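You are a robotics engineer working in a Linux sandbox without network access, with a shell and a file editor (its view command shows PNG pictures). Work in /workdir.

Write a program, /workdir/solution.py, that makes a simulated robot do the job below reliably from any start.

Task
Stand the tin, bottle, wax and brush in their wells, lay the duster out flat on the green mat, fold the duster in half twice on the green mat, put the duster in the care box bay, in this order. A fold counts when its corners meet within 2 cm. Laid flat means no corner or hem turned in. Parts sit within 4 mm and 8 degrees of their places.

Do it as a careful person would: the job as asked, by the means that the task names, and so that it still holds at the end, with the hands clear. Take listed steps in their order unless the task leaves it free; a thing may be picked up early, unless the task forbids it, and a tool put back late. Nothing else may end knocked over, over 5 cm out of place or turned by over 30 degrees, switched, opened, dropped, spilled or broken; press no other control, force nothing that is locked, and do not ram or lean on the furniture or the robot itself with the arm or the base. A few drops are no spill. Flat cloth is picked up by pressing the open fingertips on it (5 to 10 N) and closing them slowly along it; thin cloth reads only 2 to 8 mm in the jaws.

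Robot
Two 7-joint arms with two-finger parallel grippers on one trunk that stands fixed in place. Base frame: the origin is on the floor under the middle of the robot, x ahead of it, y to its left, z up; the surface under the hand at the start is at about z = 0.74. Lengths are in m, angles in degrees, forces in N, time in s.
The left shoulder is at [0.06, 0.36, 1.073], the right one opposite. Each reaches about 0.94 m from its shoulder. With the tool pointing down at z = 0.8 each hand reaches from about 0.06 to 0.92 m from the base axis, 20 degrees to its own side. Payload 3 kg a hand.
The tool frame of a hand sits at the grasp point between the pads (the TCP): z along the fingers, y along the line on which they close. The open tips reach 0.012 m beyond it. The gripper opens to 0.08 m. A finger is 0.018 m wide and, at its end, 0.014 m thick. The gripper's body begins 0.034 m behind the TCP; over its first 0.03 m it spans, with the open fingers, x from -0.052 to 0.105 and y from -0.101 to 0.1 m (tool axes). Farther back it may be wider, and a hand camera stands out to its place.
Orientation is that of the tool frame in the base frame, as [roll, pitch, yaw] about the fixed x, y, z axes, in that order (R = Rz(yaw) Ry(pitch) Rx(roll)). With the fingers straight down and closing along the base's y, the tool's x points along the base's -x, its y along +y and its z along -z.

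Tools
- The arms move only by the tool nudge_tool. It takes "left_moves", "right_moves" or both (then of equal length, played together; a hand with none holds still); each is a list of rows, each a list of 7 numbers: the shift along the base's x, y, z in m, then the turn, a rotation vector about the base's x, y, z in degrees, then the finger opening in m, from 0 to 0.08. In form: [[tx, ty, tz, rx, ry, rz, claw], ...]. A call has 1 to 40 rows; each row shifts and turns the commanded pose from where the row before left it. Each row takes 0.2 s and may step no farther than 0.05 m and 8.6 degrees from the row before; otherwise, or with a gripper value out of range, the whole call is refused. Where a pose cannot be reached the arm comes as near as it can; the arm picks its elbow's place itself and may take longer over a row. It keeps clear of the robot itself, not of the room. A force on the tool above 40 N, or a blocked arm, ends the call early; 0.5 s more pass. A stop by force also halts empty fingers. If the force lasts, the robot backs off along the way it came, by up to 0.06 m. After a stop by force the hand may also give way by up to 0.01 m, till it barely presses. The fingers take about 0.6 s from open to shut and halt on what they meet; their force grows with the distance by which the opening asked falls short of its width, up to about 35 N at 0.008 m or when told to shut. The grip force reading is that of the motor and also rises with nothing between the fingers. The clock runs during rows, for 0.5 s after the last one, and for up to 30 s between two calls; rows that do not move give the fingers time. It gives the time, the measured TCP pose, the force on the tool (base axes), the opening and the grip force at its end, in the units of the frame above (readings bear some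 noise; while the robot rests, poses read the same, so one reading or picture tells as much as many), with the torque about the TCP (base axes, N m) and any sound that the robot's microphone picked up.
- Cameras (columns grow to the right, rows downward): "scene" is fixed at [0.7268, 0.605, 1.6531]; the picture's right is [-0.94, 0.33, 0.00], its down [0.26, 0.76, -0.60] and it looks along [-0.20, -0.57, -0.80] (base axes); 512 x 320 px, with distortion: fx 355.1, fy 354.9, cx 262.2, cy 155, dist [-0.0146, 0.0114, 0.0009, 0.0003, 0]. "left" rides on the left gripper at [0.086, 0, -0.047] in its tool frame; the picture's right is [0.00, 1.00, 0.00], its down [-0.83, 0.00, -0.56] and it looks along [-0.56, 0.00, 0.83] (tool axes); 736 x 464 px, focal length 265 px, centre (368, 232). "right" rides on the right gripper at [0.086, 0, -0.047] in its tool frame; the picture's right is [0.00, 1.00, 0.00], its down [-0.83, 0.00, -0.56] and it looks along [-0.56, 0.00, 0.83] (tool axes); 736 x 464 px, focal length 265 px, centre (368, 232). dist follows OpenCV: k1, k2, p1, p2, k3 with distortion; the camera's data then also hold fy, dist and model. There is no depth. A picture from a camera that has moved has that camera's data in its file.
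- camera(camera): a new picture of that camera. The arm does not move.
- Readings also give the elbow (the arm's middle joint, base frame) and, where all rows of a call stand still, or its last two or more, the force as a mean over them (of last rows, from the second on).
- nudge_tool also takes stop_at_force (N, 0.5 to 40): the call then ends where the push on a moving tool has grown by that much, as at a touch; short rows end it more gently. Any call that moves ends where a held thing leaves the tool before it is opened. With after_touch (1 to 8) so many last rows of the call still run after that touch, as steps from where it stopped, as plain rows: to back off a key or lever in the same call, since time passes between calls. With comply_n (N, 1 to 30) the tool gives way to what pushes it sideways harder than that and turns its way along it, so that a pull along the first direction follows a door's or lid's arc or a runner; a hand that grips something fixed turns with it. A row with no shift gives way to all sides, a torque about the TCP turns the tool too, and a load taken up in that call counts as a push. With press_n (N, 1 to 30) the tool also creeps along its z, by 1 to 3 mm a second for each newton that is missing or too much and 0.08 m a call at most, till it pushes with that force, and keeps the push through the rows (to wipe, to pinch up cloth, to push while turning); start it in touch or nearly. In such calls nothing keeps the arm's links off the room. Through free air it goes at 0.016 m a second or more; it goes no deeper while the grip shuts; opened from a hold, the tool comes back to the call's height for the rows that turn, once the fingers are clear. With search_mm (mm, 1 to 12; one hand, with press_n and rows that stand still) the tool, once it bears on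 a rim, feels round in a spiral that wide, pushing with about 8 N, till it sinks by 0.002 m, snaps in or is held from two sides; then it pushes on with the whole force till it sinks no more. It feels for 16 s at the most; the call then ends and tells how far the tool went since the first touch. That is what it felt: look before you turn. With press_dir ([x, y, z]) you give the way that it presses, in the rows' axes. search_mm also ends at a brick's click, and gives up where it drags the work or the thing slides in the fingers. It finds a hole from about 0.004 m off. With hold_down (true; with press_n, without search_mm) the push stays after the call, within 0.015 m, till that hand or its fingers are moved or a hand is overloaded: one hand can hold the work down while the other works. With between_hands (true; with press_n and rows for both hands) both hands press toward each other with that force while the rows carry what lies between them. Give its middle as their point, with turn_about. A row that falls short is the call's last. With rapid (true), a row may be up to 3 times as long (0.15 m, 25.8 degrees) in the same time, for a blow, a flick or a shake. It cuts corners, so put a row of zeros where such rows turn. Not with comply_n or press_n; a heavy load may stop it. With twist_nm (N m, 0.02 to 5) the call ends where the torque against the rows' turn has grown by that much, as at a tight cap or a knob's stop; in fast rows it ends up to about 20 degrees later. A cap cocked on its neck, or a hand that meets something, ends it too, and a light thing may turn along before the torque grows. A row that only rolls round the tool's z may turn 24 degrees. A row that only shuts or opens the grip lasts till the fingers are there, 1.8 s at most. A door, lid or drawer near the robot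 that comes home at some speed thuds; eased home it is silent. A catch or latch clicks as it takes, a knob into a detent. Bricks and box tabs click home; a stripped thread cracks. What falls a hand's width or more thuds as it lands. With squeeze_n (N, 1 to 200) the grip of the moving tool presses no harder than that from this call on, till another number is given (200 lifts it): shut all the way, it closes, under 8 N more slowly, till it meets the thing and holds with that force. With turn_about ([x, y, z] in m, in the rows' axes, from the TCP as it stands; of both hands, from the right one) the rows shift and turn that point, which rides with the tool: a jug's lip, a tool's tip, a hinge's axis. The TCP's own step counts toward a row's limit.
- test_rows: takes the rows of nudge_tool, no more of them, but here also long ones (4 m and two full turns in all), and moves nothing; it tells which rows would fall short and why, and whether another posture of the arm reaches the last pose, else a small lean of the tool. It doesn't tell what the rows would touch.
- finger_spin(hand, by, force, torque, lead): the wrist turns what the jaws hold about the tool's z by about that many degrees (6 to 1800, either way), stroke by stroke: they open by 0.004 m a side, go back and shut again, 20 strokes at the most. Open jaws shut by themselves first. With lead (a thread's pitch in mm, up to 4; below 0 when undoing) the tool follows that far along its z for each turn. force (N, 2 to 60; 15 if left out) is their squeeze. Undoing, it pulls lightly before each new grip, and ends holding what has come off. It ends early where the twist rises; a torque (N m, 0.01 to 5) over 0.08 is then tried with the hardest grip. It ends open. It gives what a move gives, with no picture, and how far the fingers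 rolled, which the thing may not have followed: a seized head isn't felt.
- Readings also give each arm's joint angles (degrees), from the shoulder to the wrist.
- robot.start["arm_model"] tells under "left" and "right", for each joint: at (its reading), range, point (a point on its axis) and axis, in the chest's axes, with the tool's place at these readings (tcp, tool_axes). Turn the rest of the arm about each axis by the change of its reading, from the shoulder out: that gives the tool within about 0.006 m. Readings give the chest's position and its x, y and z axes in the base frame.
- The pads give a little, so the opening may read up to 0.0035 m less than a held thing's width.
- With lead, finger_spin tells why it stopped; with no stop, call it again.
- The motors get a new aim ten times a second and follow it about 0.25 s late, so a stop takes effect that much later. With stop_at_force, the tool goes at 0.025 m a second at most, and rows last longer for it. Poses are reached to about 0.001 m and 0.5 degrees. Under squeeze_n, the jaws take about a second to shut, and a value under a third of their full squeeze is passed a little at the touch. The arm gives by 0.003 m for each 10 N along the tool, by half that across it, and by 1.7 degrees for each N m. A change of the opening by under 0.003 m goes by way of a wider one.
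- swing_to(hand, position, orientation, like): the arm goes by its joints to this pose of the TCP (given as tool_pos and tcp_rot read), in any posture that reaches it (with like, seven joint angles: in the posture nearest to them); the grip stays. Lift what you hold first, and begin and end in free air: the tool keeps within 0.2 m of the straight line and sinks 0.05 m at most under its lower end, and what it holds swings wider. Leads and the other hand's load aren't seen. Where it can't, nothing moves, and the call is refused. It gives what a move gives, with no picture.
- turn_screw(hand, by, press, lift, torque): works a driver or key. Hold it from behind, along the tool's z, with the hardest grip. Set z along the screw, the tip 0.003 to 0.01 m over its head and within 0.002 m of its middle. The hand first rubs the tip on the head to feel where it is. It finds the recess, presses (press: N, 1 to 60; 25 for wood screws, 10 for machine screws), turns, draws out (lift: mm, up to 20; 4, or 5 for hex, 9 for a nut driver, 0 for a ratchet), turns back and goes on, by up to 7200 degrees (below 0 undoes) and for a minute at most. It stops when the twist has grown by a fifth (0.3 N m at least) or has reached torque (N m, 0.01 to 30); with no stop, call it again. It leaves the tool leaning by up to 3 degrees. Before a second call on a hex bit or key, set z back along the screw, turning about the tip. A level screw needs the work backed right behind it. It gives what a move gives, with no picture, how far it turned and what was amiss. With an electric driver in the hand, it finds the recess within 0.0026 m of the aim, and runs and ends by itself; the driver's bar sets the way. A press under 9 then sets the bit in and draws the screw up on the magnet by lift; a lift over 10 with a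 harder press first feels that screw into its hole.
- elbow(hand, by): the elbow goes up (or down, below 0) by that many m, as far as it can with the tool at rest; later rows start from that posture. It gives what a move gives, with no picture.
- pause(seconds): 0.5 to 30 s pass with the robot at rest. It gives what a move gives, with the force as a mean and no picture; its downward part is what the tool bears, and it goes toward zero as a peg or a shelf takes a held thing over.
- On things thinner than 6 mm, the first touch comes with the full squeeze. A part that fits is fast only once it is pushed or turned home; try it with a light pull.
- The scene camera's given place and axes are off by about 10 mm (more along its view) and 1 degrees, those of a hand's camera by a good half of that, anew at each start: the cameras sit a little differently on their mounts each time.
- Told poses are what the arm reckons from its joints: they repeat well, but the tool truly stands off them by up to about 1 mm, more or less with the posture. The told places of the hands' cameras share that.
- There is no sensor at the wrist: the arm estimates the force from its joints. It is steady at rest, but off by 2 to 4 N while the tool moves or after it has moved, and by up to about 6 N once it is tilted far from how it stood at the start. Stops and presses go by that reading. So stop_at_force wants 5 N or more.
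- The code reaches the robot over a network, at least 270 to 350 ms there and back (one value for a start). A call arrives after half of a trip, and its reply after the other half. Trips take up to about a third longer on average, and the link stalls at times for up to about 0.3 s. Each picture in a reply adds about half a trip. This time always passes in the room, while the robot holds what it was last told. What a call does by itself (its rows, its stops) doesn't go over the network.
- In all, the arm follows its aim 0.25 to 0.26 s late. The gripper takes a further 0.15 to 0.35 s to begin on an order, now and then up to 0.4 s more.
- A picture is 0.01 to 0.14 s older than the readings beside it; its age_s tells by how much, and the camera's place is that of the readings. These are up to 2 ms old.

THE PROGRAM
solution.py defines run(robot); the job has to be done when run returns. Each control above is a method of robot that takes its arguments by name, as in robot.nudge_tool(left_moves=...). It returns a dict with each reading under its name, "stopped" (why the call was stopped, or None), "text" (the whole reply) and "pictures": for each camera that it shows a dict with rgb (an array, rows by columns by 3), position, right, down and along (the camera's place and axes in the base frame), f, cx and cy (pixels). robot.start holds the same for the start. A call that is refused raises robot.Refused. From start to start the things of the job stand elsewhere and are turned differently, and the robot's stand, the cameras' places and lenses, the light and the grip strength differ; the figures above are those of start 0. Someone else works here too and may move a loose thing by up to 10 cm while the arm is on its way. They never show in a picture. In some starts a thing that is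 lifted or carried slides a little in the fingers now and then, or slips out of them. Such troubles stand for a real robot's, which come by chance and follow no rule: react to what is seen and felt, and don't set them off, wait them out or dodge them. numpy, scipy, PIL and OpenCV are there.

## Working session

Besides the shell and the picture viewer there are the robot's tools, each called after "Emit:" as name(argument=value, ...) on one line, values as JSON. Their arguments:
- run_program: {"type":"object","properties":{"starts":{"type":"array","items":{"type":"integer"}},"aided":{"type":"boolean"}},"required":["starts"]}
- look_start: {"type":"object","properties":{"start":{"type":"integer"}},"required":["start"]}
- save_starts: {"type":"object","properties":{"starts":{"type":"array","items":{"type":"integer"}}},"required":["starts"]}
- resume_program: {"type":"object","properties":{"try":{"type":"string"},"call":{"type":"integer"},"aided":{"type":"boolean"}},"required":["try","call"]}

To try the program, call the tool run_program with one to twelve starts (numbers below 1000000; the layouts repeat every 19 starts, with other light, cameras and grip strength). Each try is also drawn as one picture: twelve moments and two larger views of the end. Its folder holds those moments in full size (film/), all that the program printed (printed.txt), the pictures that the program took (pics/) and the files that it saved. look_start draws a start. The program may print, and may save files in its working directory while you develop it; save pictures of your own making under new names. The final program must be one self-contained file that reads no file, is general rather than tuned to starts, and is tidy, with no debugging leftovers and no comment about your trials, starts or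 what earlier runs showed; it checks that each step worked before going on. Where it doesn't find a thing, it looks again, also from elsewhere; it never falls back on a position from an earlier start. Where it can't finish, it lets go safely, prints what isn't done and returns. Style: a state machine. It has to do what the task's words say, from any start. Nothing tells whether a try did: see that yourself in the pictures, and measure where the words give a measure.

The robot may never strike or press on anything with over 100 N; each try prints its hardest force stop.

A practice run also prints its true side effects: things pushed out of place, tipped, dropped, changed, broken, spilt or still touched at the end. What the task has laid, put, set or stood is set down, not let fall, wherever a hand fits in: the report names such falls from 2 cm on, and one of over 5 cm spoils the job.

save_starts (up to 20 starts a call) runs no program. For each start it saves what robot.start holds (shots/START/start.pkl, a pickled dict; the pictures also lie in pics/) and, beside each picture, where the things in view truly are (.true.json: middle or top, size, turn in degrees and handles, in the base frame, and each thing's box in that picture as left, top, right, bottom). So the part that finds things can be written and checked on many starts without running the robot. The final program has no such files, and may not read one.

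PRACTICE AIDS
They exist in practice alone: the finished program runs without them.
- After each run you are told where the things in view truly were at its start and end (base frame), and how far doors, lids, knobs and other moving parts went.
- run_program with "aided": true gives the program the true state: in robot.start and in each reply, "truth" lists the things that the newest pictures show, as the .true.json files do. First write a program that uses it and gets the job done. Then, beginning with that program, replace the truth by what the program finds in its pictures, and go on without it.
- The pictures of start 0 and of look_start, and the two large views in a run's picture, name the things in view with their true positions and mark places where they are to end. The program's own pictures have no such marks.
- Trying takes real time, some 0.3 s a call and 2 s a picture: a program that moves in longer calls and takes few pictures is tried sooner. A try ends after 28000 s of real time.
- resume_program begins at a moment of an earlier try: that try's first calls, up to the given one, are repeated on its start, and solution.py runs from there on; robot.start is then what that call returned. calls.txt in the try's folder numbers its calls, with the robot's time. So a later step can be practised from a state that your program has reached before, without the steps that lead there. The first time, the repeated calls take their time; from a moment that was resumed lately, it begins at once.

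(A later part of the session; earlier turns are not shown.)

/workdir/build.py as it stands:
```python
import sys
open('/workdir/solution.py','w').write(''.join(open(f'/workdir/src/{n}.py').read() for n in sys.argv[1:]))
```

View /workdir/v/m.png

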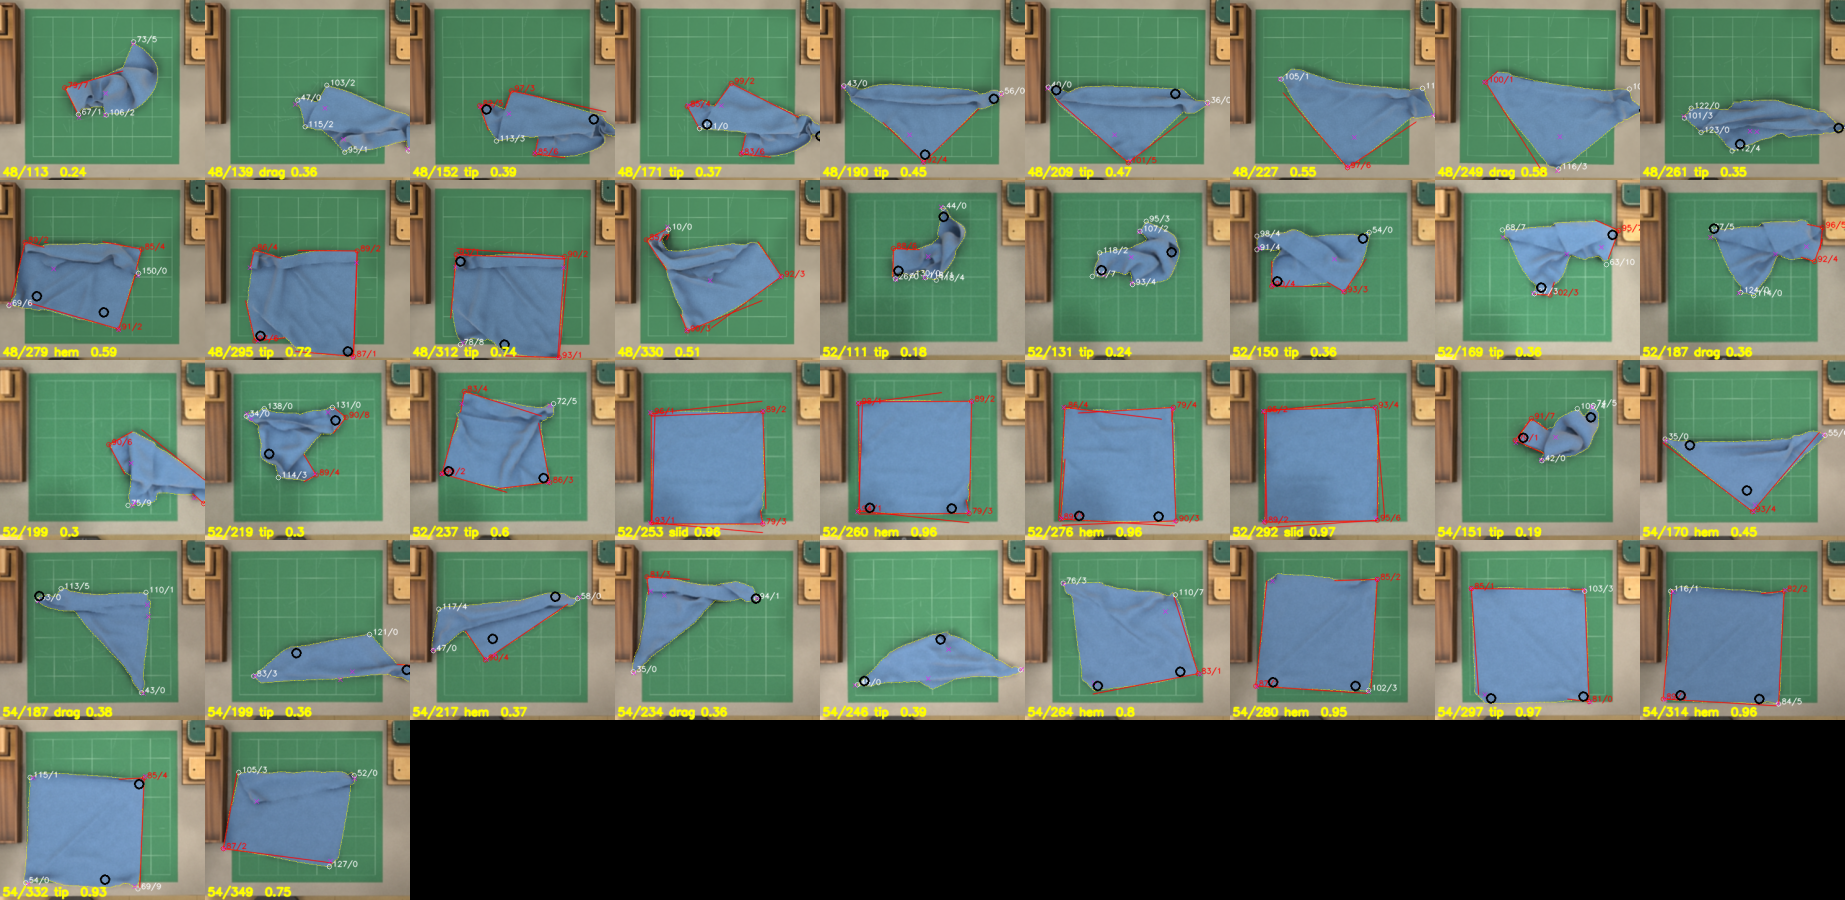

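```bash
cd /workdir; ls; ls src; wc -l src/*.py; cat mk.sh; cat variants.txt; cat queue.txt
```

```text
__pycache__
build.py
cal8.pkl
cam.py
col8.pkl
crop.py
dv.py
f1.py
f2.py
folds.py
heaps.py
kin.py
lg.py
lib.py
lib_sub.py
mk.sh
mm.py
mont.py
pics
poses8.pkl
queue.bak
queue.txt
runs
shots
show.sh
solution.py
src
start0
t_box.py
t_box2.py
t_cal.py
t_clear.py
t_col.py
t_dbg.py
t_det.py
t_drop.py
t_lab.py
t_lean.py
t_one.py
t_out.py
t_parts.py
t_plan.py
t_pol.py
t_reach.py
t_v.py
t_well.py
tops.py
v
variants.txt
a_head.py
b_arms.py
c_view.py
d_bench.py
d_parts.py
devbase.py
e_plan.py
exp1.py
exp2.py
exp3.py
exp4.py
exp5.py
exp6.py
f_outline.py
g_seat.py
h_cloth.py
i_job.py
old_d_parts.py
old_e_plan.py
old_g_seat.py
old_h_cloth1.py
old_h_cloth2.py
old_h_cloth3.py
old_h_cloth4.py
old_h_cloth5.py
old_h_cloth6.py
x1.py
x2.py
x3.py
x4.py
    93 src/a_head.py
   158 src/b_arms.py
   234 src/c_view.py
   105 src/d_bench.py
   208 src/d_parts.py
    48 src/devbase.py
   194 src/e_plan.py
    99 src/exp1.py
    20 src/exp2.py
    19 src/exp3.py
    20 src/exp4.py
    26 src/exp5.py
     8 src/exp6.py
   135 src/f_outline.py
   240 src/g_seat.py
   529 src/h_cloth.py
   171 src/i_job.py
   199 src/old_d_parts.py
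   192 src/old_e_plan.py
   238 src/old_g_seat.py
   306 src/old_h_cloth1.py
   372 src/old_h_cloth2.py
   401 src/old_h_cloth3.py
   410 src/old_h_cloth4.py
   445 src/old_h_cloth5.py
   454 src/old_h_cloth6.py
    16 src/x1.py
    18 src/x2.py
    31 src/x3.py
    15 src/x4.py
  5404 total
#!/bin/bash
cd /workdir; python3 build.py a_head b_arms c_view d_bench d_parts e_plan f_outline devbase g_seat h_cloth ${@:-i_job}; python3 -m pyflakes solution.py 2>/dev/null | grep -v -E 'redefinition|imported' | head; python3 -c "import solution"
{'all':dict(layings=12,setbacks=7,cycles=2,force=1,real=2400), 45:dict(skip=1), 46:dict(skip=1), 47:dict(skip=1), 49:dict(skip=1)}
```

```bash
cd /workdir; cat src/a_head.py src/b_arms.py
```

```text
import copy
import itertools
from collections import namedtuple

import cv2
import numpy as np
from scipy import ndimage
from scipy.spatial import ConvexHull, cKDTree
from scipy.spatial.distance import cdist
from scipy.spatial.transform import Rotation

HANDS = ("left", "right")
SIDE = {"left": 1, "right": -1}
OTHER = {"left": "right", "right": "left"}
TABLE_Z = 0.74
UP = np.array([0.0, 0.0, 1.0])


class Setback(Exception):
    """A step did not work; the state machine looks again and goes on from what it sees."""


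# ------------------------------------------------------------------ geometry

Pose = namedtuple("Pose", "p R")
DOWN = np.diag([-1.0, 1.0, -1.0])


def turn(vector):
    """Rotation matrix of a rotation vector in degrees."""
    return Rotation.from_rotvec(np.asarray(vector, float), degrees=True).as_matrix()


def turn_of(R):
    return Rotation.from_matrix(R).as_rotvec(degrees=True)


def compass(angle):
    return np.array([np.cos(np.radians(angle)), np.sin(np.radians(angle)), 0.0])


def bearing(v):
    return float(np.degrees(np.arctan2(v[1], v[0])))


def wrap(angle, period=360.0):
    return (angle + period / 2) % period - period / 2


def norm(v):
    return float(np.linalg.norm(v))


def unit(v):
    return np.asarray(v, float) / max(norm(v), 1e-9)


def at_height(p, z):
    return np.array([p[0], p[1], z])


def placed(pose, points):
    """Points given in the frame of a pose, in the base frame."""
    return pose.p + np.asarray(points) @ pose.R.T


def chain(a, b):
    """Pose b, given in the frame of pose a, in the base frame."""
    return Pose(placed(a, b.p), a.R @ b.R)


def inverse(pose):
    return Pose(-pose.p @ pose.R, pose.R.T)


def level_pose(x, y, yaw, z=TABLE_Z):
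    return Pose(np.array([x, y, z]), turn(yaw * UP))


def tool(yaw, lean=0.0, heading=None):
    """Tool turned by yaw from straight down, its fingers then swung by lean towards heading.

    At yaw 0 the jaws close along y and the camera is on the robot's side.  With the heading
    left out, a positive lean lowers the camera and a negative one raises it.
    """
    heading = yaw if heading is None else heading
    return turn(lean * compass(heading - 90)) @ turn(yaw * UP) @ DOWN


def tilt_and_yaw(R):
    axis = np.cross(-UP, R[:, 2])
    tilt = unit(axis) * np.degrees(np.arctan2(norm(axis), -R[2, 2]))
    return tilt, bearing(-(turn(-tilt) @ R)[:, 0])


# ------------------------------------------------------------------ arms

UPPER_ARM, FOREARM, WRIST_OFFSET, WRIST_TO_TCP = 0.3266, 0.3928, 0.088, 0.207


def shoulder(hand):
    return np.array([0.06, 0.36 * SIDE[hand], 1.073])


def wrist_of(hand, pose):
    """The wrist centre: on a ring round the tool's axis, on the side of the shoulder."""
    z = pose.R[:, 2]
    ring = pose.p - WRIST_TO_TCP * z
    home = shoulder(hand) - ring
    return ring + WRIST_OFFSET * unit(home - (home @ z) * z)


def spare_reach(hand, pose):
    return UPPER_ARM + FOREARM - norm(wrist_of(hand, pose) - shoulder(hand))


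def unwound_yaw(hand, pose):
    """Tilt and yaw of a pose, the yaw on the branch that the last joint can reach."""
    tilt, yaw = tilt_and_yaw(pose.R)
    middle = bearing(pose.p - shoulder(hand)) - 45 * SIDE[hand]
    return tilt, middle + wrap(yaw - middle)


def blend(hand, a, b, shares):
    (tilt_a, yaw_a), (tilt_b, yaw_b) = unwound_yaw(hand, a), unwound_yaw(hand, b)
    return [Pose(a.p + s * (b.p - a.p),
                 turn(tilt_a + s * (tilt_b - tilt_a)) @ tool(yaw_a + s * (yaw_b - yaw_a)))
            for s in shares]


def swept_angle(hand, a, b):
    poses = blend(hand, a, b, np.linspace(0, 1, 9))
    return 8 * max(norm(turn_of(v.R @ u.R.T)) for u, v in zip(poses, poses[1:]))


def elbow_of(hand, wrist):
    """The elbow when it stands straight above the line from the shoulder to the wrist."""
    line = wrist - shoulder(hand)
    along = np.clip((norm(line) ** 2 + UPPER_ARM ** 2 - FOREARM ** 2) / (2 * norm(line)),
                    -UPPER_ARM, UPPER_ARM)
    lift = unit(np.cross(np.cross(line, UP), line)) * np.sqrt(UPPER_ARM ** 2 - along ** 2)
    return shoulder(hand) + along * unit(line) + lift


def within_reach(hand, pose, spare=0.002):
    roll = unwound_yaw(hand, pose)[1] - bearing(pose.p - shoulder(hand)) + 45 * SIDE[hand]
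    return spare < spare_reach(hand, pose) < 0.5 and abs(roll) < 155


def raised(pose, by):
    return Pose(pose.p + by * UP, pose.R)


def still(hand, rows=2):
    """A way point that lets the arm settle."""
    return {hand: None, "rows": rows}


PARK = {h: Pose(np.array([0.4, 0.58 * SIDE[h], 1.02]), tool(-45 * SIDE[h])) for h in HANDS}
PARK_JOINTS = [-33, -21, 0, 149, 0, 53, -78]
CLEAR_Z = 0.9


class Arms:
    """Turns way points into rows, and keeps the newest readings and the commanded poses."""

    def __init__(self, robot):
        self.robot = robot
        self.reading = robot.start
        self.aim = {h: self.pose(h) for h in HANDS}
        self.jaw = {h: float(np.clip(self.width(h), 0, 0.08)) for h in HANDS}

    def pose(self, hand):
        R = Rotation.from_euler("xyz", self.reading[hand + "_tcp_rot"], degrees=True).as_matrix()
        return Pose(np.array(self.reading[hand + "_tool_pos"], float), R)

    def width(self, hand):
        return self.reading[hand + "_width"]

    def _rows(self, way, step, degrees):
        hands = [h for h in HANDS if any(h in point or h + "_jaw" in point for point in way)]
        aim, jaw, rows = dict(self.aim), dict(self.jaw), {h + "_moves": [] for h in hands}
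        for point in way:
            goal = {h: aim[h] if point.get(h) is None else point[h] for h in hands}
            goal = {h: g if isinstance(g, Pose) else Pose(np.array(g, float), aim[h].R)
                    for h, g in goal.items()}
            count = max(max(norm(goal[h].p - aim[h].p) / point.get("step", step),
                            swept_angle(h, aim[h], goal[h]) / degrees) for h in hands)
            count = max(int(np.ceil(count - 1e-6)), point.get("rows", 1))
            for h in hands:
                jaw[h] = float(np.clip(point.get(h + "_jaw", jaw[h]), 0, 0.08))
                poses = blend(h, aim[h], goal[h], np.linspace(0, 1, count + 1))
                rows[h + "_moves"] += [
                    [*map(float, v.p - u.p), *map(float, turn_of(v.R @ u.R.T)), jaw[h]]
                    for u, v in zip(poses, poses[1:])]
                aim[h] = goal[h]
        return rows, {h: aim[h] for h in hands}, jaw

    def feel(self, *way, step=0.049, **options):
        """Go through the way points; gives why the move was stopped, or None.

        A way point maps "left" and "right" to a pose or a position, "left_jaw" and
        "right_jaw" to an opening, and may set its own "step" and least number of "rows".
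        """
        rows, aim, self.jaw = self._rows(way, step, 8.3)
        for first in range(0, max(map(len, rows.values())), 40):
            part = {name: moves[first:first + 40] for name, moves in rows.items()}
            self.reading = self.robot.nudge_tool(**part, **options)
            if self.reading["stopped"]:
                break
        for h in HANDS if self.reading["stopped"] else aim:
            now = self.pose(h)
            as_asked = not self.reading["stopped"] and "press_n" not in options and (
                norm(now.p - aim[h].p) < 0.003 and norm(turn_of(now.R @ aim[h].R.T)) < 1.5)
            self.aim[h] = aim[h] if as_asked else now
        return self.reading["stopped"]

    def move(self, *way, **options):
        """Like feel, for a move that has to arrive."""
        goals = self._rows(way, 1, 180)[1]
        stopped = self.feel(*way, **options)
        if stopped:
            raise Setback(stopped)
        for hand, goal in goals.items():
            if norm(self.pose(hand).p - goal.p) > 0.012:
                raise Setback(f"the {hand} arm fell short")

    def can_follow(self, *way):
        rows = self._rows([{h: point[h] for h in HANDS if h in point} for point in way], 0.3, 45)[0]
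        return "short" not in self.robot.test_rows(**rows)["text"]

    def overhead(self, **goals):
        """Way points that take hands to their goals over the top of everything on the table."""
        def lifted(poses):
            return {h: raised(poses[h], max(0.0, CLEAR_Z - poses[h].p[2])) for h in goals}

        return [lifted(self.aim), lifted(goals), goals]

    def park(self, *hands):
        """Move hands out of the way, and untwist their arms there."""
        away = {h: PARK[h] for h in hands if norm(self.aim[h].p - PARK[h].p) > 0.02}
        if away:
            self.feel(*self.overhead(**away))
        for hand in hands:
            joints = np.array(self.reading[hand + "_joint angles"])
            if abs(joints - PARK_JOINTS).max() > 30:
                angles = Rotation.from_matrix(PARK[hand].R).as_euler("xyz", degrees=True)
                self.reading = self.robot.swing_to(
                    hand=hand, position=PARK[hand].p.tolist(), orientation=angles.tolist(),
                    like=PARK_JOINTS)
                self.aim[hand] = self.pose(hand)
```

```bash
cd /workdir; cat src/h_cloth.py
```

```text
# ------------------------------------------------------------------ holding the duster

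# How to pinch: the opening, the TCP's way in from the edge, the layers under the fingers, and the
# least width which tells that they are all held.  A scoop leans so that its outer finger runs on
# the mat, and slides inwards by `anchor` half openings so that its inner one pins the layers.
Bite = namedtuple("Bite", "jaw inset layers least lean anchor", defaults=(0, 0))
Hold = namedtuple("Hold", "pose bite slide", defaults=(np.zeros(3),))
EMPTY = 0.0008
TIP_BITE = Bite(0.045, 0.022, 2, EMPTY)
HEM_BITE = Bite(0.04, 0.012, 1, EMPTY)
PEEL_BITE = Bite(0.04, 0.034, 2, EMPTY)
MIDDLE_BITE = Bite(0.036, 0.0, 1, 0.0015)
END_SCOOP = Bite(0.04, 0.013, 2, 0.00265, 2.5, 1.2)
CORNER_BITE = Bite(0.07, 0.024, 1, 0.0026)
LEAST_SPAN = 0.17
LAY_Z = TABLE_Z + 0.03
V = {}  # DEV


def edge_hold(p, outward, prefer, bite):
    """The hold whose jaws close across an edge at p, with its yaw nearest to the one given."""
    R = turn(bite.lean * left_of(outward)) @ tool(prefer + wrap(bearing(outward) + 90 - prefer, 180))
    return Hold(Pose(p - bite.inset * outward, R), bite, -bite.anchor * bite.jaw / 2 * outward)


def yaw_of(pose):
    return tilt_and_yaw(pose.R)[1]


def on_tiptoe(pose, jaw, z):
    """The pose, raised or lowered until the lowest point of the hand is at this height."""
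    return raised(pose, z - placed(pose, hand_points(jaw))[:, 2].min())


def abreast(middle, z, heading, span):
    """A way point for both hands side by side, with their jaws closing along the heading."""
    return {h: (at_height(middle + SIDE[h] * span / 2 * compass(heading + 90), z), heading - 90 * SIDE[h])
            for h in HANDS}


class Cloth:
    """Sees the duster, pinches it up, carries it and lets it go."""

    def __init__(self, bench):
        self.bench, self.arms = bench, bench.arms
        self.outline = None
        self.holds = {}
        self.missed = []
        self.last_held = None

    def on_mat(self, x, y, z=TABLE_Z):
        """A point given from the middle of the mat, along its edges as seen from the robot."""
        return at_height(placed(self.bench.mat, (x, y, 0)), z)

    def leftward(self):
        """How far left of the mat's middle the duster should lie, for the left hand's sake."""
        return np.clip(norm((self.bench.mat.p - shoulder("left"))[:2]) - 0.76, 0, 0.027)

    def obstacles(self):
        return Planner(self.bench.box, self.bench.parts, None).obstacles(None)

    def look(self, spot=None):
        """Take the duster's outline from straight above."""
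        spot = (self.on_mat(-0.08, 0) if spot is None else spot) + 0.003 * UP
        for aside in (*ASIDE, (0, 0.35, 0), (0, -0.25, 0)):
            hand = "left" if (spot + aside)[1] > max(0.0, self.bench.mat.p[1] + 0.2) else "right"
            view = self.bench.look(hand, eye_pose(spot + aside, 180, 0, 0.42))
            try:
                self.outline = Outline(view, at_height(spot + aside, spot[2]), 0.42)
            except Setback:
                continue
            log('outline', self.outline.area / SQUARE ** 2, self.outline.whole, [(np.round(c.p[:2], 3).tolist(), round(c.angle), np.round(c.runs, 2).tolist(), round(c.blunt * 1000)) for c in self.outline.corners()]); log_cloth(self.bench.robot)  # DEV
            if self.outline.whole:
                return
            spot = self.outline.middle - [0.09, 0, 0]
        raise Setback("the duster is not wholly in sight")

    def reaching(self, hand, p, yaw):
        """The pose with the least lean at which the hand gets to a point, or None."""
        heading, obstacles = bearing(p - shoulder(hand)), self.obstacles()
        for lean, swerve in itertools.product(sorted(range(-30, 61, 3), key=abs), (0, 15, -15, 30, -30)):
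            pose = Pose(p, tool(yaw, lean, heading + swerve))
            if (within_reach(hand, pose, 0.005) and spare_reach(hand, pose) < 0.45
                    and gap_to(obstacles, placed(pose, HAND_BODY)) > 0.008):
                return pose

    def posed(self, way):
        """The way points with a pose wherever they give a hand only a point and a yaw."""
        way = [{h: goal if isinstance(goal, Pose) else self.reaching(h, *goal) for h, goal in point.items()}
               for point in way]
        if not all(all(point.values()) for point in way):
            raise Setback("the way for the duster is out of reach")
        return way

    def touching(self, hold):
        """The pose of a hold when the fingertips are just over the cloth."""
        ground = ground_level(self.bench.box, hold.pose.p)
        return on_tiptoe(hold.pose, hold.bite.jaw, ground + 0.002 + 0.0008 * hold.bite.layers)

    def workable(self, holds, way_on=lambda poses: []):
        """The holds, leaning about their closing lines no more than reach and room ask; or None.

        Two hands must also be able to go on together along way_on(their poses).
        """
        obstacles, choices = self.obstacles(), {h: [] for h in holds}
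        for (hand, hold), lean in itertools.product(holds.items(), (0, 9, -9, 18, -18, 27, -27)):
            hold = hold._replace(pose=Pose(hold.pose.p, turn(lean * hold.pose.R[:, 1]) @ hold.pose.R))
            low = self.touching(hold)
            if within_reach(hand, low, 0.005) and gap_to(obstacles, placed(low, hand_points(hold.bite.jaw))) > 0.002:
                choices[hand].append((lean ** 2, hold, low))
        tests = 0
        for choice in sorted(itertools.product(*choices.values()), key=lambda c: sum(cost for cost, _, _ in c)):
            poses = {h: low for h, (_, _, low) in zip(holds, choice)}
            if len(holds) == 2:
                if cdist(*map(arm_balls, poses, poses.values())).min() < LEAST_SPAN - 0.005 or tests == 3:
                    continue
                tests += 1
                if not self.arms.can_follow(*self.arms.overhead(**poses), *self.posed(way_on(poses))):
                    continue
            return {h: hold for h, (_, hold, _) in zip(holds, choice)}

    def misses_at(self, p):
        return sum(norm((p - spot)[:2]) < 0.035 for spot in self.missed)

    def pinch(self, holds):
        """Press open fingertips on the cloth and close them slowly, after a last look at it.

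        Fingers that straddle a narrow tip stay just clear of the bare mat instead.
        """
        arms, earlier = self.arms, self.missed
        self.missed = earlier + [hold.pose.p for hold in holds.values()]
        arms.park(*[h for h in HANDS if h not in holds])
        above = {h: Pose(at_height(hold.pose.p, 0.84), hold.pose.R) for h, hold in holds.items()}
        arms.move(*arms.overhead(**above), *[still(h) for h in holds])
        low, pressing = {}, []
        for hand, hold in holds.items():
            close = Outline(self.bench.picture(hand), hold.pose.p, 0.1)
            shift = self.outline.correction(close, hold.pose.p)
            low[hand] = Pose(self.touching(hold).p + shift, hold.pose.R)
            tips = placed(hold.pose, [(0, s * (hold.bite.jaw / 2 + 0.005), 0) for s in (1, -1)])
            log('shift', hand, shift * 1000, [round(self.outline.depth(p) * 1000) for p in tips], 'lean', round(norm(tilt_and_yaw(hold.pose.R)[0])))  # DEV
            if max(map(self.outline.depth, tips)) > 0.008:
                pressing.append(hand)
        arms.move({**{h: at_height(low[h].p, 0.82) for h in holds},
                   **{h + "_jaw": holds[h].bite.jaw for h in holds}, "rows": 2},
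                  {h: raised(low[h], 0.012) for h in holds}, {**low, "step": 0.004}, step=0.02)
        self.holds = holds
        self.close([h for h in holds if h not in pressing], -0.0015)
        self.close(pressing, 0, press_n=8)
        log('pinched', [arms.width(h) * 1000 for h in holds], pressing); log_cloth(self.bench.robot)  # DEV
        if all(arms.width(h) > hold.bite.least for h, hold in holds.items()):
            arms.feel({h: raised(arms.aim[h], 0.02) for h in holds}, *[still(h) for h in holds], step=0.01)
        log('lifted', [arms.width(h) * 1000 for h in holds])  # DEV
        missed = [hold.pose.p for h, hold in holds.items() if arms.width(h) <= hold.bite.least]
        self.missed = earlier + missed if missed else []
        if missed:
            raise Setback("the fingers did not take up the cloth")

    def close(self, hands, settle, **options):
        """Shut jaws at an even pace: the rows creep, so that none of them waits for the fingers."""
        if hands:
            start = {h: raised(self.arms.aim[h], settle) for h in hands}
            count = int(min(self.holds[h].bite.jaw for h in hands) / 0.004)
            self.arms.move({**start, "rows": 3}, *[
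                {**{h: placed(start[h], (0.0003 * (k % 2), 0, 0)) + k / count * self.holds[h].slide for h in hands},
                 **{h + "_jaw": (1 - k / count) * self.holds[h].bite.jaw for h in hands}}
                for k in range(1, count + 1)], {**dict.fromkeys(hands), "rows": 4}, **options)

    def carry(self, way, step):
        """Take the cloth through way points, and check that it is still held."""
        arms = self.arms
        arms.move(*self.posed(way), step=step)
        arms.aim.update({h: arms.pose(h) for h in self.holds})
        if min(map(arms.width, self.holds)) < EMPTY:
            raise Setback("the duster has slipped out of the jaws")

    def let_go(self, ahead=None):
        """Open the jaws; with a way ahead, stroke the hem that they held out flat."""
        arms, holds = self.arms, self.holds
        arms.move({**{h + "_jaw": 0.025 for h in holds}, "rows": 4})
        self.holds, self.last_held = {}, [arms.aim[h].p for h in holds] if len(holds) == 2 else None
        if ahead is not None:
            arms.feel(*[{h: self.skimming(h, arms.aim[h].p + s * ahead) for h in holds}
                        for s in np.arange(0, 0.041, 0.0133)], step=0.015)
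        arms.move({h: raised(arms.aim[h], 0.08) for h in holds}, step=0.025)

    def skimming(self, hand, p):
        """The pose in which the hand passes as low over the cloth as it can, or None."""
        for z in TABLE_Z + np.arange(0.018, 0.04, 0.006):
            pose = self.reaching(hand, at_height(p, z), yaw_of(self.arms.aim[hand]))
            if pose and placed(pose, hand_points(0.025))[:, 2].min() > TABLE_Z + 0.003:
                return pose

    def put_down(self):
        """Lay whatever the hands still hold of the duster down, and open them."""
        arms = self.arms
        holding = [h for h in self.holds if arms.width(h) > EMPTY]
        if holding and arms.aim[holding[-1]].p[2] > 0.85:
            hand = holding[-1]
            arms.move({OTHER[hand] + "_jaw": 0.04, "rows": 4})
            self.holds = {hand: self.holds[hand]}
            arms.park(OTHER[hand])
            self.draw_out()
        elif self.holds:
            arms.feel({h: at_height(arms.aim[h].p, min(LAY_Z, arms.aim[h].p[2] + 0.003)) for h in self.holds},
                      step=0.01, stop_at_force=10)
            self.let_go()

    def draw_out(self):
        """Hang the duster from the one hand that holds it, and draw it out across the mat."""
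        (hand,) = self.holds
        now, yaw = self.arms.aim[hand], -90 * SIDE[hand]
        line = np.clip(0.57 - self.bench.mat.p[0], -0.08, 0.0)
        start = self.on_mat(line, 0.2, 1.16)
        end = self.on_mat(line - 0.03, -0.22 if hand == "right" else 0.0, LAY_Z)
        self.carry([{hand: (at_height(now.p, max(0.9, now.p[2])), yaw_of(now))},
                    {hand: (at_height((now.p + start) / 2, 1.17), yaw)}, {hand: (start, yaw)}], 0.045)
        self.carry([{hand: (start + s * (end - start), yaw)} for s in np.linspace(0, 1, 6)[1:]], 0.035)
        self.let_go()


# ------------------------------------------------------------------ laying the duster out

# A way to lift the duster by both hands: its middle will hang `aside` to the left of them, and
# its lower end `depth` below them.
Lift = namedtuple("Lift", "worth holds is_hem aside depth")
HANGING = SQUARE - 0.03


class Spreading:
    """Opens the duster by hanging it between both hands, at last by the two ends of one hem."""

    def __init__(self, cloth):
        self.cloth, self.arms = cloth, cloth.arms

    def choose(self):
        """The most promising lift that the hands can make, or None."""
        cloth = self.cloth
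        for lift in sorted((*self.hem_lifts(), *self.tip_lifts()), key=lambda lift: -lift.worth):
            left, right = (lift.holds[h].pose.p for h in HANDS)
            if (abs(wrap(bearing(left - right) - 90)) < 80 and norm(left - right) > LEAST_SPAN - 0.01
                    and max(map(cloth.misses_at, (left, right))) < 3):
                holds = cloth.workable(lift.holds, lambda poses: self.rise(lift, poses))
                if holds:
                    return lift._replace(holds=holds)

    def step(self):
        cloth, outline = self.cloth, self.cloth.outline
        self.arms.park("left")
        lift = self.choose()
        if lift:
            log('ACT', 'hem' if lift.is_hem else 'tip', *[h.pose.p[:2] for h in lift.holds.values()], round(lift.worth, 3))  # DEV
            return self.lay_by_two(lift)
        tips = sorted(outline.tips(), key=lambda p: 0.1 * cloth.misses_at(p) - norm(p - outline.middle))
        for hand, p, flip in itertools.product(("right", "left"), tips, (1, -1)):
            holds = cloth.workable({hand: self.tip_hold(p, unit(outline.jut(p)), flip)})
            if holds:
                log('ACT drag', p[:2])  # DEV
                cloth.pinch(holds)
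                return cloth.draw_out()
        raise Setback("the duster is out of reach")

    def unfold(self):
        """Pinch up the top layer of the twice folded duster by its loose corner, and draw it out."""
        cloth = self.cloth
        _, corner, _, closed = cloth.outline.quadrangle()
        hold = Hold(Pose(corner + 0.055 * unit(closed - corner), tool(0)), PEEL_BITE._replace(layers=4))
        holds = cloth.workable({"right": hold}) or cloth.workable({"left": hold})
        if holds:
            cloth.pinch(holds)
            cloth.draw_out()

    def slide(self):
        """Draw the flat duster into place on the mat, by fingertips near its leading edge."""
        cloth, arms, outline = self.cloth, self.arms, self.cloth.outline
        near = np.clip(0.46 - cloth.bench.mat.p[0], 0.022 - MAT_HALF, 0.07 - MAT_HALF)
        shift = at_height(cloth.on_mat(near + SQUARE / 2, min(0.02, cloth.leftward())) - outline.middle, 0)
        lead = next(p for p in outline.middle + np.arange(0.2, -0.1, -0.005)[:, None] * unit(shift)
                    if outline.depth(p) > 0.03)
        hold = Hold(Pose(lead, tool(wrap(bearing(shift), 180))), Bite(0.04, 0, 1, 0))
        low = cloth.touching(hold)
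        hand = max(HANDS, key=lambda h: spare_reach(h, Pose(low.p + shift, low.R)))
        arms.park(OTHER[hand])
        arms.move(*arms.overhead(**{hand: raised(low, 0.06)}), {hand + "_jaw": hold.bite.jaw})
        arms.move({hand: raised(low, 0.012)}, {hand: low, "step": 0.004}, step=0.02)
        arms.feel(still(hand, 4), {hand: low.p + shift}, step=0.006, press_n=5)
        arms.move({hand: raised(arms.aim[hand], 0.08)}, step=0.02)

    def tip_hold(self, p, outward, flip=1):
        """The hold whose jaws close across a tip of the duster; deeper where one has failed."""
        inset = TIP_BITE.inset + 0.012 * self.cloth.misses_at(p - TIP_BITE.inset * outward)
        return Hold(Pose(p - inset * outward, tool(bearing(-flip * outward))), TIP_BITE)

    def hem_hold(self, hand, p, outward, bite=HEM_BITE):
        """The hold whose jaws close across a hem; deeper where one has failed."""
        more = 0.008 * self.cloth.misses_at(p - bite.inset * outward)
        return edge_hold(p, outward, -90 * SIDE[hand], bite._replace(jaw=bite.jaw + more, inset=bite.inset + more))

    def is_last_fold(self, *points):
        """Whether points lie along the line that the duster last hung from, doubled."""
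        ends = self.cloth.last_held
        return ends is not None and self.cloth.outline.area < 0.8 * SQUARE ** 2 and (
            cdist(points, np.linspace(*ends, 20)).min(1).max() < 0.07)

    def hem_lifts(self):
        """Lifts by two points of a long stretch of hem that starts at a square corner.

        Where the duster lies in half, only the upper of its two hems is taken.
        """
        outline, best = self.cloth.outline, V.get('margin', 0.045)
        halved = outline.area < 0.6 * SQUARE ** 2 and outline.area > 0.85 * np.prod(outline.sides()[:2])
        bite = PEEL_BITE if halved else HEM_BITE
        for corner in filter(is_square, outline.corners()):
            for arm, run, side in zip(corner.arms, corner.runs, (1, -1)):
                along = unit(outline.nearest(corner.p + min(run, SQUARE) * arm) - corner.p)
                outward = -side * left_of(along)
                if run > SQUARE + 0.02 or self.is_last_fold(corner.p, corner.p + run * along):
                    continue
                for first, last in itertools.product({best, 0.016}, min(run, SQUARE) - np.arange(0.016, 0.12, 0.0145)):
                    ends = [corner.p + first * along, outline.nearest(corner.p + last * along)]
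                    if last - first > LEAST_SPAN and outline.depth(ends[1] - 0.036 * outward) > 0.003:
                        worth = (0.5 - abs(first - best) - abs(SQUARE - best - last) - 0.04 * outward[0]
                                 - 0.04 * sum(map(self.cloth.misses_at, ends)))
                        ends.sort(key=lambda p: -p[1])
                        lift = Lift(worth, {h: self.hem_hold(h, p, outward, bite) for h, p in zip(HANDS, ends)},
                                    True, np.sign(along[1]) * (SQUARE - first - last) / 2,
                                    SQUARE + 0.002 - bite.inset - bite.jaw / 2)
                        yield lift._replace(worth=worth - 2 * max(0, self.overreach(lift, *self.foot(lift))))

    def tip_lifts(self):
        """Lifts by two tips of the edge, the more like the ends of one hem the better."""
        outline = self.cloth.outline
        corners = list(filter(is_square, outline.corners()))
        for ends in itertools.combinations(outline.tips(), 2):
            ends = sorted(ends, key=lambda p: -p[1])
            along, span, holds = unit(ends[0] - ends[1]), norm(ends[0] - ends[1]), {}
            if span < LEAST_SPAN + 0.02 or self.is_last_fold(*ends):
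                continue
            worth = min(span, 0.25, 0.56 - span)
            for hand, p in zip(HANDS, ends):
                holds[hand] = self.tip_hold(p, unit(unit(outline.jut(p)) + SIDE[hand] * along))
                worth += 2 * norm(outline.jut(p)) - 0.03 * self.cloth.misses_at(p)
                for corner in corners:
                    k = int(np.argmin([SIDE[hand] * arm @ along for arm in corner.arms]))
                    arm = corner.arms[k]
                    if norm(corner.p - p) < 0.015 and outline.area > 0.33 * SQUARE ** 2 and -SIDE[hand] * arm @ along > 0.8:
                        holds[hand] = self.hem_hold(hand, corner.p + 0.016 * arm, (2 * k - 1) * left_of(arm))
                        worth += 0.03
            yield Lift(worth, holds, False, 0.0, HANGING)

    def overreach(self, lift, near, aside):
        """How far beyond its reach the left hand would end in laying the duster down from here."""
        span = norm(lift.holds["left"].pose.p - lift.holds["right"].pose.p)
        end = self.cloth.on_mat(near + lift.depth + 0.03 * lift.is_hem, aside + span / 2)
        return norm((end - shoulder("left"))[:2]) - 0.85

    def foot(self, lift):
        """Where on the mat the lower end of the hanging duster is to come to rest."""
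        near = np.clip(0.46 - self.cloth.bench.mat.p[0], 0.022 - MAT_HALF - 0.03 * (not lift.is_hem), 0.07 - MAT_HALF)
        aside = self.cloth.leftward() - lift.aside
        return np.array([max(near - 1.25 * max(0, self.overreach(lift, near, aside)), -0.035 - MAT_HALF), aside])

    def rise(self, lift, poses):
        """Way points that lift the duster from these poses until it hangs square to the mat."""
        left, right = (poses[h].p for h in HANDS)
        middle, heading, span = (left + right) / 2, bearing(left - right) - 90, norm(left - right) - 0.003
        start, ahead = self.cloth.on_mat(*self.foot(lift) - [0.06, 0]), bearing(self.cloth.bench.mat.R[:, 0])
        return [{h: Pose(p, poses[h].R) for h, (p, _) in abreast(middle, 0.82, heading, span).items()}] + [
            abreast(middle + s * (start - middle), min(TABLE_Z + HANGING + 0.055, 0.87 + 0.45 * s),
                    heading + s * (ahead - heading), span) for s in (0.35, 0.6, 0.8, 1)]

    def span(self):
        return norm(self.arms.pose("left").p - self.arms.pose("right").p)

    def pull_taut(self, heading):
        """Draw the hands apart until the duster between them pulls."""
        arms, room = self.arms, (0.38 - self.span()) * compass(heading + 90)
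        arms.feel({h: arms.aim[h].p + SIDE[h] * room / 2 for h in HANDS}, step=0.002, stop_at_force=6)
        log('taut', self.span(), bool(arms.reading['stopped']), arms.reading['left_ft_force'], arms.reading['right_ft_force'])  # DEV

    def lay_by_two(self, lift):
        """Hang the duster between both hands and lay it down, moving away from the robot."""
        cloth, arms, ahead = self.cloth, self.arms, bearing(self.cloth.bench.mat.R[:, 0])
        cloth.pinch(lift.holds)
        cloth.carry(self.rise(lift, {h: arms.pose(h) for h in HANDS}), 0.04)
        (near, aside), span, depth = self.foot(lift), self.span(), lift.depth
        if not lift.is_hem:
            self.pull_taut(ahead)
            span = self.span() - 0.006
            depth *= min(1, (SQUARE - 0.025) / span)
            aside = min(aside, 0.155 - span / 2)
        log('hanging', span); log_cloth(cloth.bench.robot)  # DEV
        start = cloth.on_mat(near - 0.06, aside, TABLE_Z + depth + 0.035)
        for short in np.arange(0, 0.05, 0.01):
            end = cloth.on_mat(near + depth - short, aside, LAY_Z + short)
            if cloth.reaching("left", *abreast(end, end[2], ahead, span)["left"]):
                break
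        log('foot', near, aside, short)  # DEV
        cloth.carry([abreast(p, p[2], ahead, span) for p in np.linspace(start, end, 8)], 0.03)
        cloth.let_go(compass(ahead) if lift.is_hem else None)


# ------------------------------------------------------------------ folding and stowing the duster

class Folding:
    """Halves the duster from far to near and then from left to right, and takes it to the bay."""

    def __init__(self, cloth):
        self.cloth, self.arms = cloth, cloth.arms

    def lies_folded(self, folds):
        """Whether the outline is that of the duster with so many neat folds."""
        outline = self.cloth.outline
        ring, sides = outline.quadrangle(), outline.sides()
        wanted = SQUARE / np.array([(1, 1), (1, 2), (2, 2)][folds] * 2)
        log('sides', folds, (sides - wanted) * 1000, outline.area / np.prod(wanted[:2]), 'corner gaps', [round(-outline.depth(p) * 1000) for p in ring])  # DEV
        if folds == 0:
            return (abs(sides - wanted).max() < 0.014 and outline.area > 0.945 * SQUARE ** 2
                    and min(map(outline.depth, ring)) > -0.011)
        return abs(sides - wanted).max() < 0.02 and abs(outline.area / np.prod(wanted[:2]) - 1) < 0.12

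    def lies_on_mat(self):
        mat = self.cloth.bench.mat
        return abs((self.cloth.outline.points - mat.p) @ mat.R)[:, :2].max() < MAT_HALF

    def lies_in_bay(self):
        box = self.cloth.bench.box
        x, y, _ = ((self.cloth.outline.points - box.p) @ box.R).T
        return x.min() > BOX_WALL - BOX_HALF[0] and x.max() < INSERT_X and abs(y).max() < BOX_HALF[1] - BOX_WALL

    def side_points(self, share):
        """Points on the left and the right edge, this share of the way from the near edge."""
        near_left, near_right, far_right, far_left = self.cloth.outline.quadrangle()
        return near_left + share * (far_left - near_left), near_right + share * (far_right - near_right)

    def first_holds(self):
        """Holds near both ends of the line that halves the flat duster, or None."""
        left, right = self.side_points(0.5)
        along = unit(left - right)
        return self.cloth.workable({
            h: edge_hold(p - SIDE[h] * V.get('in1', 0.035) * along, left_of(along), -90 * SIDE[h], V.get('bite1', MIDDLE_BITE))
            for h, p in zip(HANDS, (left, right))})

    def fold_once(self, holds):
        """Lift the duster along its middle, and lay the two halves down together."""
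        cloth, mat = self.cloth, self.cloth.bench.mat
        cloth.pinch(holds)
        starts = {h: self.arms.pose(h) for h in HANDS}
        span = norm(starts["left"].p - starts["right"].p) - 0.002
        length = (SQUARE - holds["left"].bite.jaw) / 2
        near, top = np.clip(0.45 - mat.p[0], 0.025 - MAT_HALF, 0.08 - MAT_HALF), TABLE_Z + length + 0.04
        cloth.carry([{h: (at_height(pose.p, top), yaw_of(pose)) for h, pose in starts.items()}], 0.025)
        log('hanging', [self.arms.width(h) * 1000 for h in starts]); log_cloth(cloth.bench.robot)  # DEV
        way = [(near - 0.06, top)] + [(near + length - (length + 0.06) * s, TABLE_Z + 0.018 + length * s ** 0.8)
                                      for s in np.linspace(1, 0, 7)]
        cloth.carry([abreast(cloth.on_mat(x, cloth.leftward()), z, bearing(mat.R[:, 0]), span) for x, z in way], 0.025)
        log('laid'); log_cloth(cloth.bench.robot)  # DEV
        cloth.let_go()

    def scoop(self, p, outward, bite):
        """The hold that takes up all layers of an edge; it leans more where one has failed."""
        return edge_hold(p, outward, 0, bite._replace(lean=bite.lean + 1.5 * min(2, self.cloth.misses_at(p))))

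    def fold_again(self):
        """Scoop up both layers of the left end, and take them over to the right one."""
        cloth, arms, bite = self.cloth, self.arms, V.get('bite2', END_SCOOP)
        left, right = self.side_points(V.get('s', 0.44))
        across = unit(right - left)
        cloth.pinch({"right": self.scoop(left, -across, bite)})
        start = placed(arms.pose("right"), (0, 0, 0.012))
        end = right - (bite.inset + bite.jaw / 2 - V.get('bias2', -0.001)) * across - V.get('biasx', 0.003) * left_of(across)

        def tips_at(p, height, lean):
            R = tool(bearing(across) + 90, lean, bearing(-across))
            return {"right": Pose(at_height(p, TABLE_Z + height) - 0.012 * R[:, 2], R)}

        cloth.carry([tips_at(start + (s + (1 - np.cos(np.pi * s)) / 2) / 2 * (end - start),
                             0.004 + 0.01 * s + V.get('arch', 0.05) * np.sin(np.pi * s), np.interp(s, (0, 0.15, 0.5), (0, 5, 25)))
                     for s in np.linspace(0, 1, 12)[1:]], 0.025)
        log('laid', [arms.width('right') * 1000]); log_cloth(cloth.bench.robot)  # DEV
        cloth.holds, cloth.last_held = {}, None
        arms.move({**tips_at(end + 0.012 * across, 0.014, 25), "right_jaw": 0.02, "rows": 4})
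        arms.move(tips_at(end + 0.06 * across, 0.014, 25), tips_at(end + 0.06 * across, 0.09, 0), step=0.015)

    def corner_height(self):
        """How high the loose corner of the twice folded duster stands, by a low look over it."""
        cloth = self.cloth
        _, corner, far_right, _ = cloth.outline.quadrangle()
        hand = "left" if corner[1] > cloth.bench.mat.p[1] + MAT_HALF else "right"
        view = cloth.bench.look(hand, Pose(corner + (0.1, 0.02, 0.08), tool(180)))
        low = Outline(view, corner, 0.12)
        points = low.points[low.true & (abs(low.points[:, 1] - corner[1] - 0.005) < 0.035)]
        beyond = ((corner - points) @ unit(far_right - corner)).max()
        eye = view.eye.p - corner
        log('corner height', beyond * 1000, 1000 * eye[2] * beyond / (beyond + eye[0]))  # DEV
        return eye[2] * beyond / (beyond + eye[0])

    def stow(self):
        """Take the folded duster by its closed corner, and draw it low over the rim into the bay.

        Where neither hand can go all the way, the right one draws it nearer to the left one.
        Tells whether the duster has come to the bay.
        """
        cloth, box = self.cloth, self.cloth.bench.box
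        _, loose, _, closed = cloth.outline.quadrangle()
        outward, ahead = unit(closed - loose), unit(box.R[:, 0] + box.R[:, 1])
        hold = Hold(Pose(closed - CORNER_BITE.inset * outward, tool(bearing(outward))), CORNER_BITE)
        end, yaw = placed(box, BAY_MIDDLE + [-0.004, -0.01, 0.02]) + 0.071 * ahead, bearing(ahead) - 15
        for hand in HANDS:
            holds = cloth.workable({hand: hold})
            ends = [cloth.reaching(hand, end + lift * UP, yaw) for lift in np.arange(0, 0.03, 0.005)]
            ends = [pose for pose in ends if pose and placed(pose, HAND_BODY)[:, 2].min() > TABLE_Z + 0.03]
            if holds and ends:
                break
        if not holds:
            raise Setback("the folded duster is out of reach")
        cloth.pinch(holds)
        start, z = self.arms.pose(hand).p, TABLE_Z + 0.07
        if ends:
            way = [{hand: (at_height(p, z), yaw)} for p in (start + 0.03 * outward, end - 0.19 * ahead, end - 0.1 * ahead)]
            way += [{hand: (at_height(end - 0.04 * ahead, z - 0.01), yaw)}, {hand: ends[0]}]
        else:
            way = [{hand: (at_height(start + 0.07 * box.R[:, 1], LAY_Z), bearing(outward))}]
        cloth.carry(way, 0.025)
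        log('laid', [self.arms.width(hand) * 1000], hand, bool(ends), tilt_and_yaw(self.arms.aim[hand].R)[0]); log_cloth(cloth.bench.robot)  # DEV
        cloth.let_go()
        return bool(ends)
```

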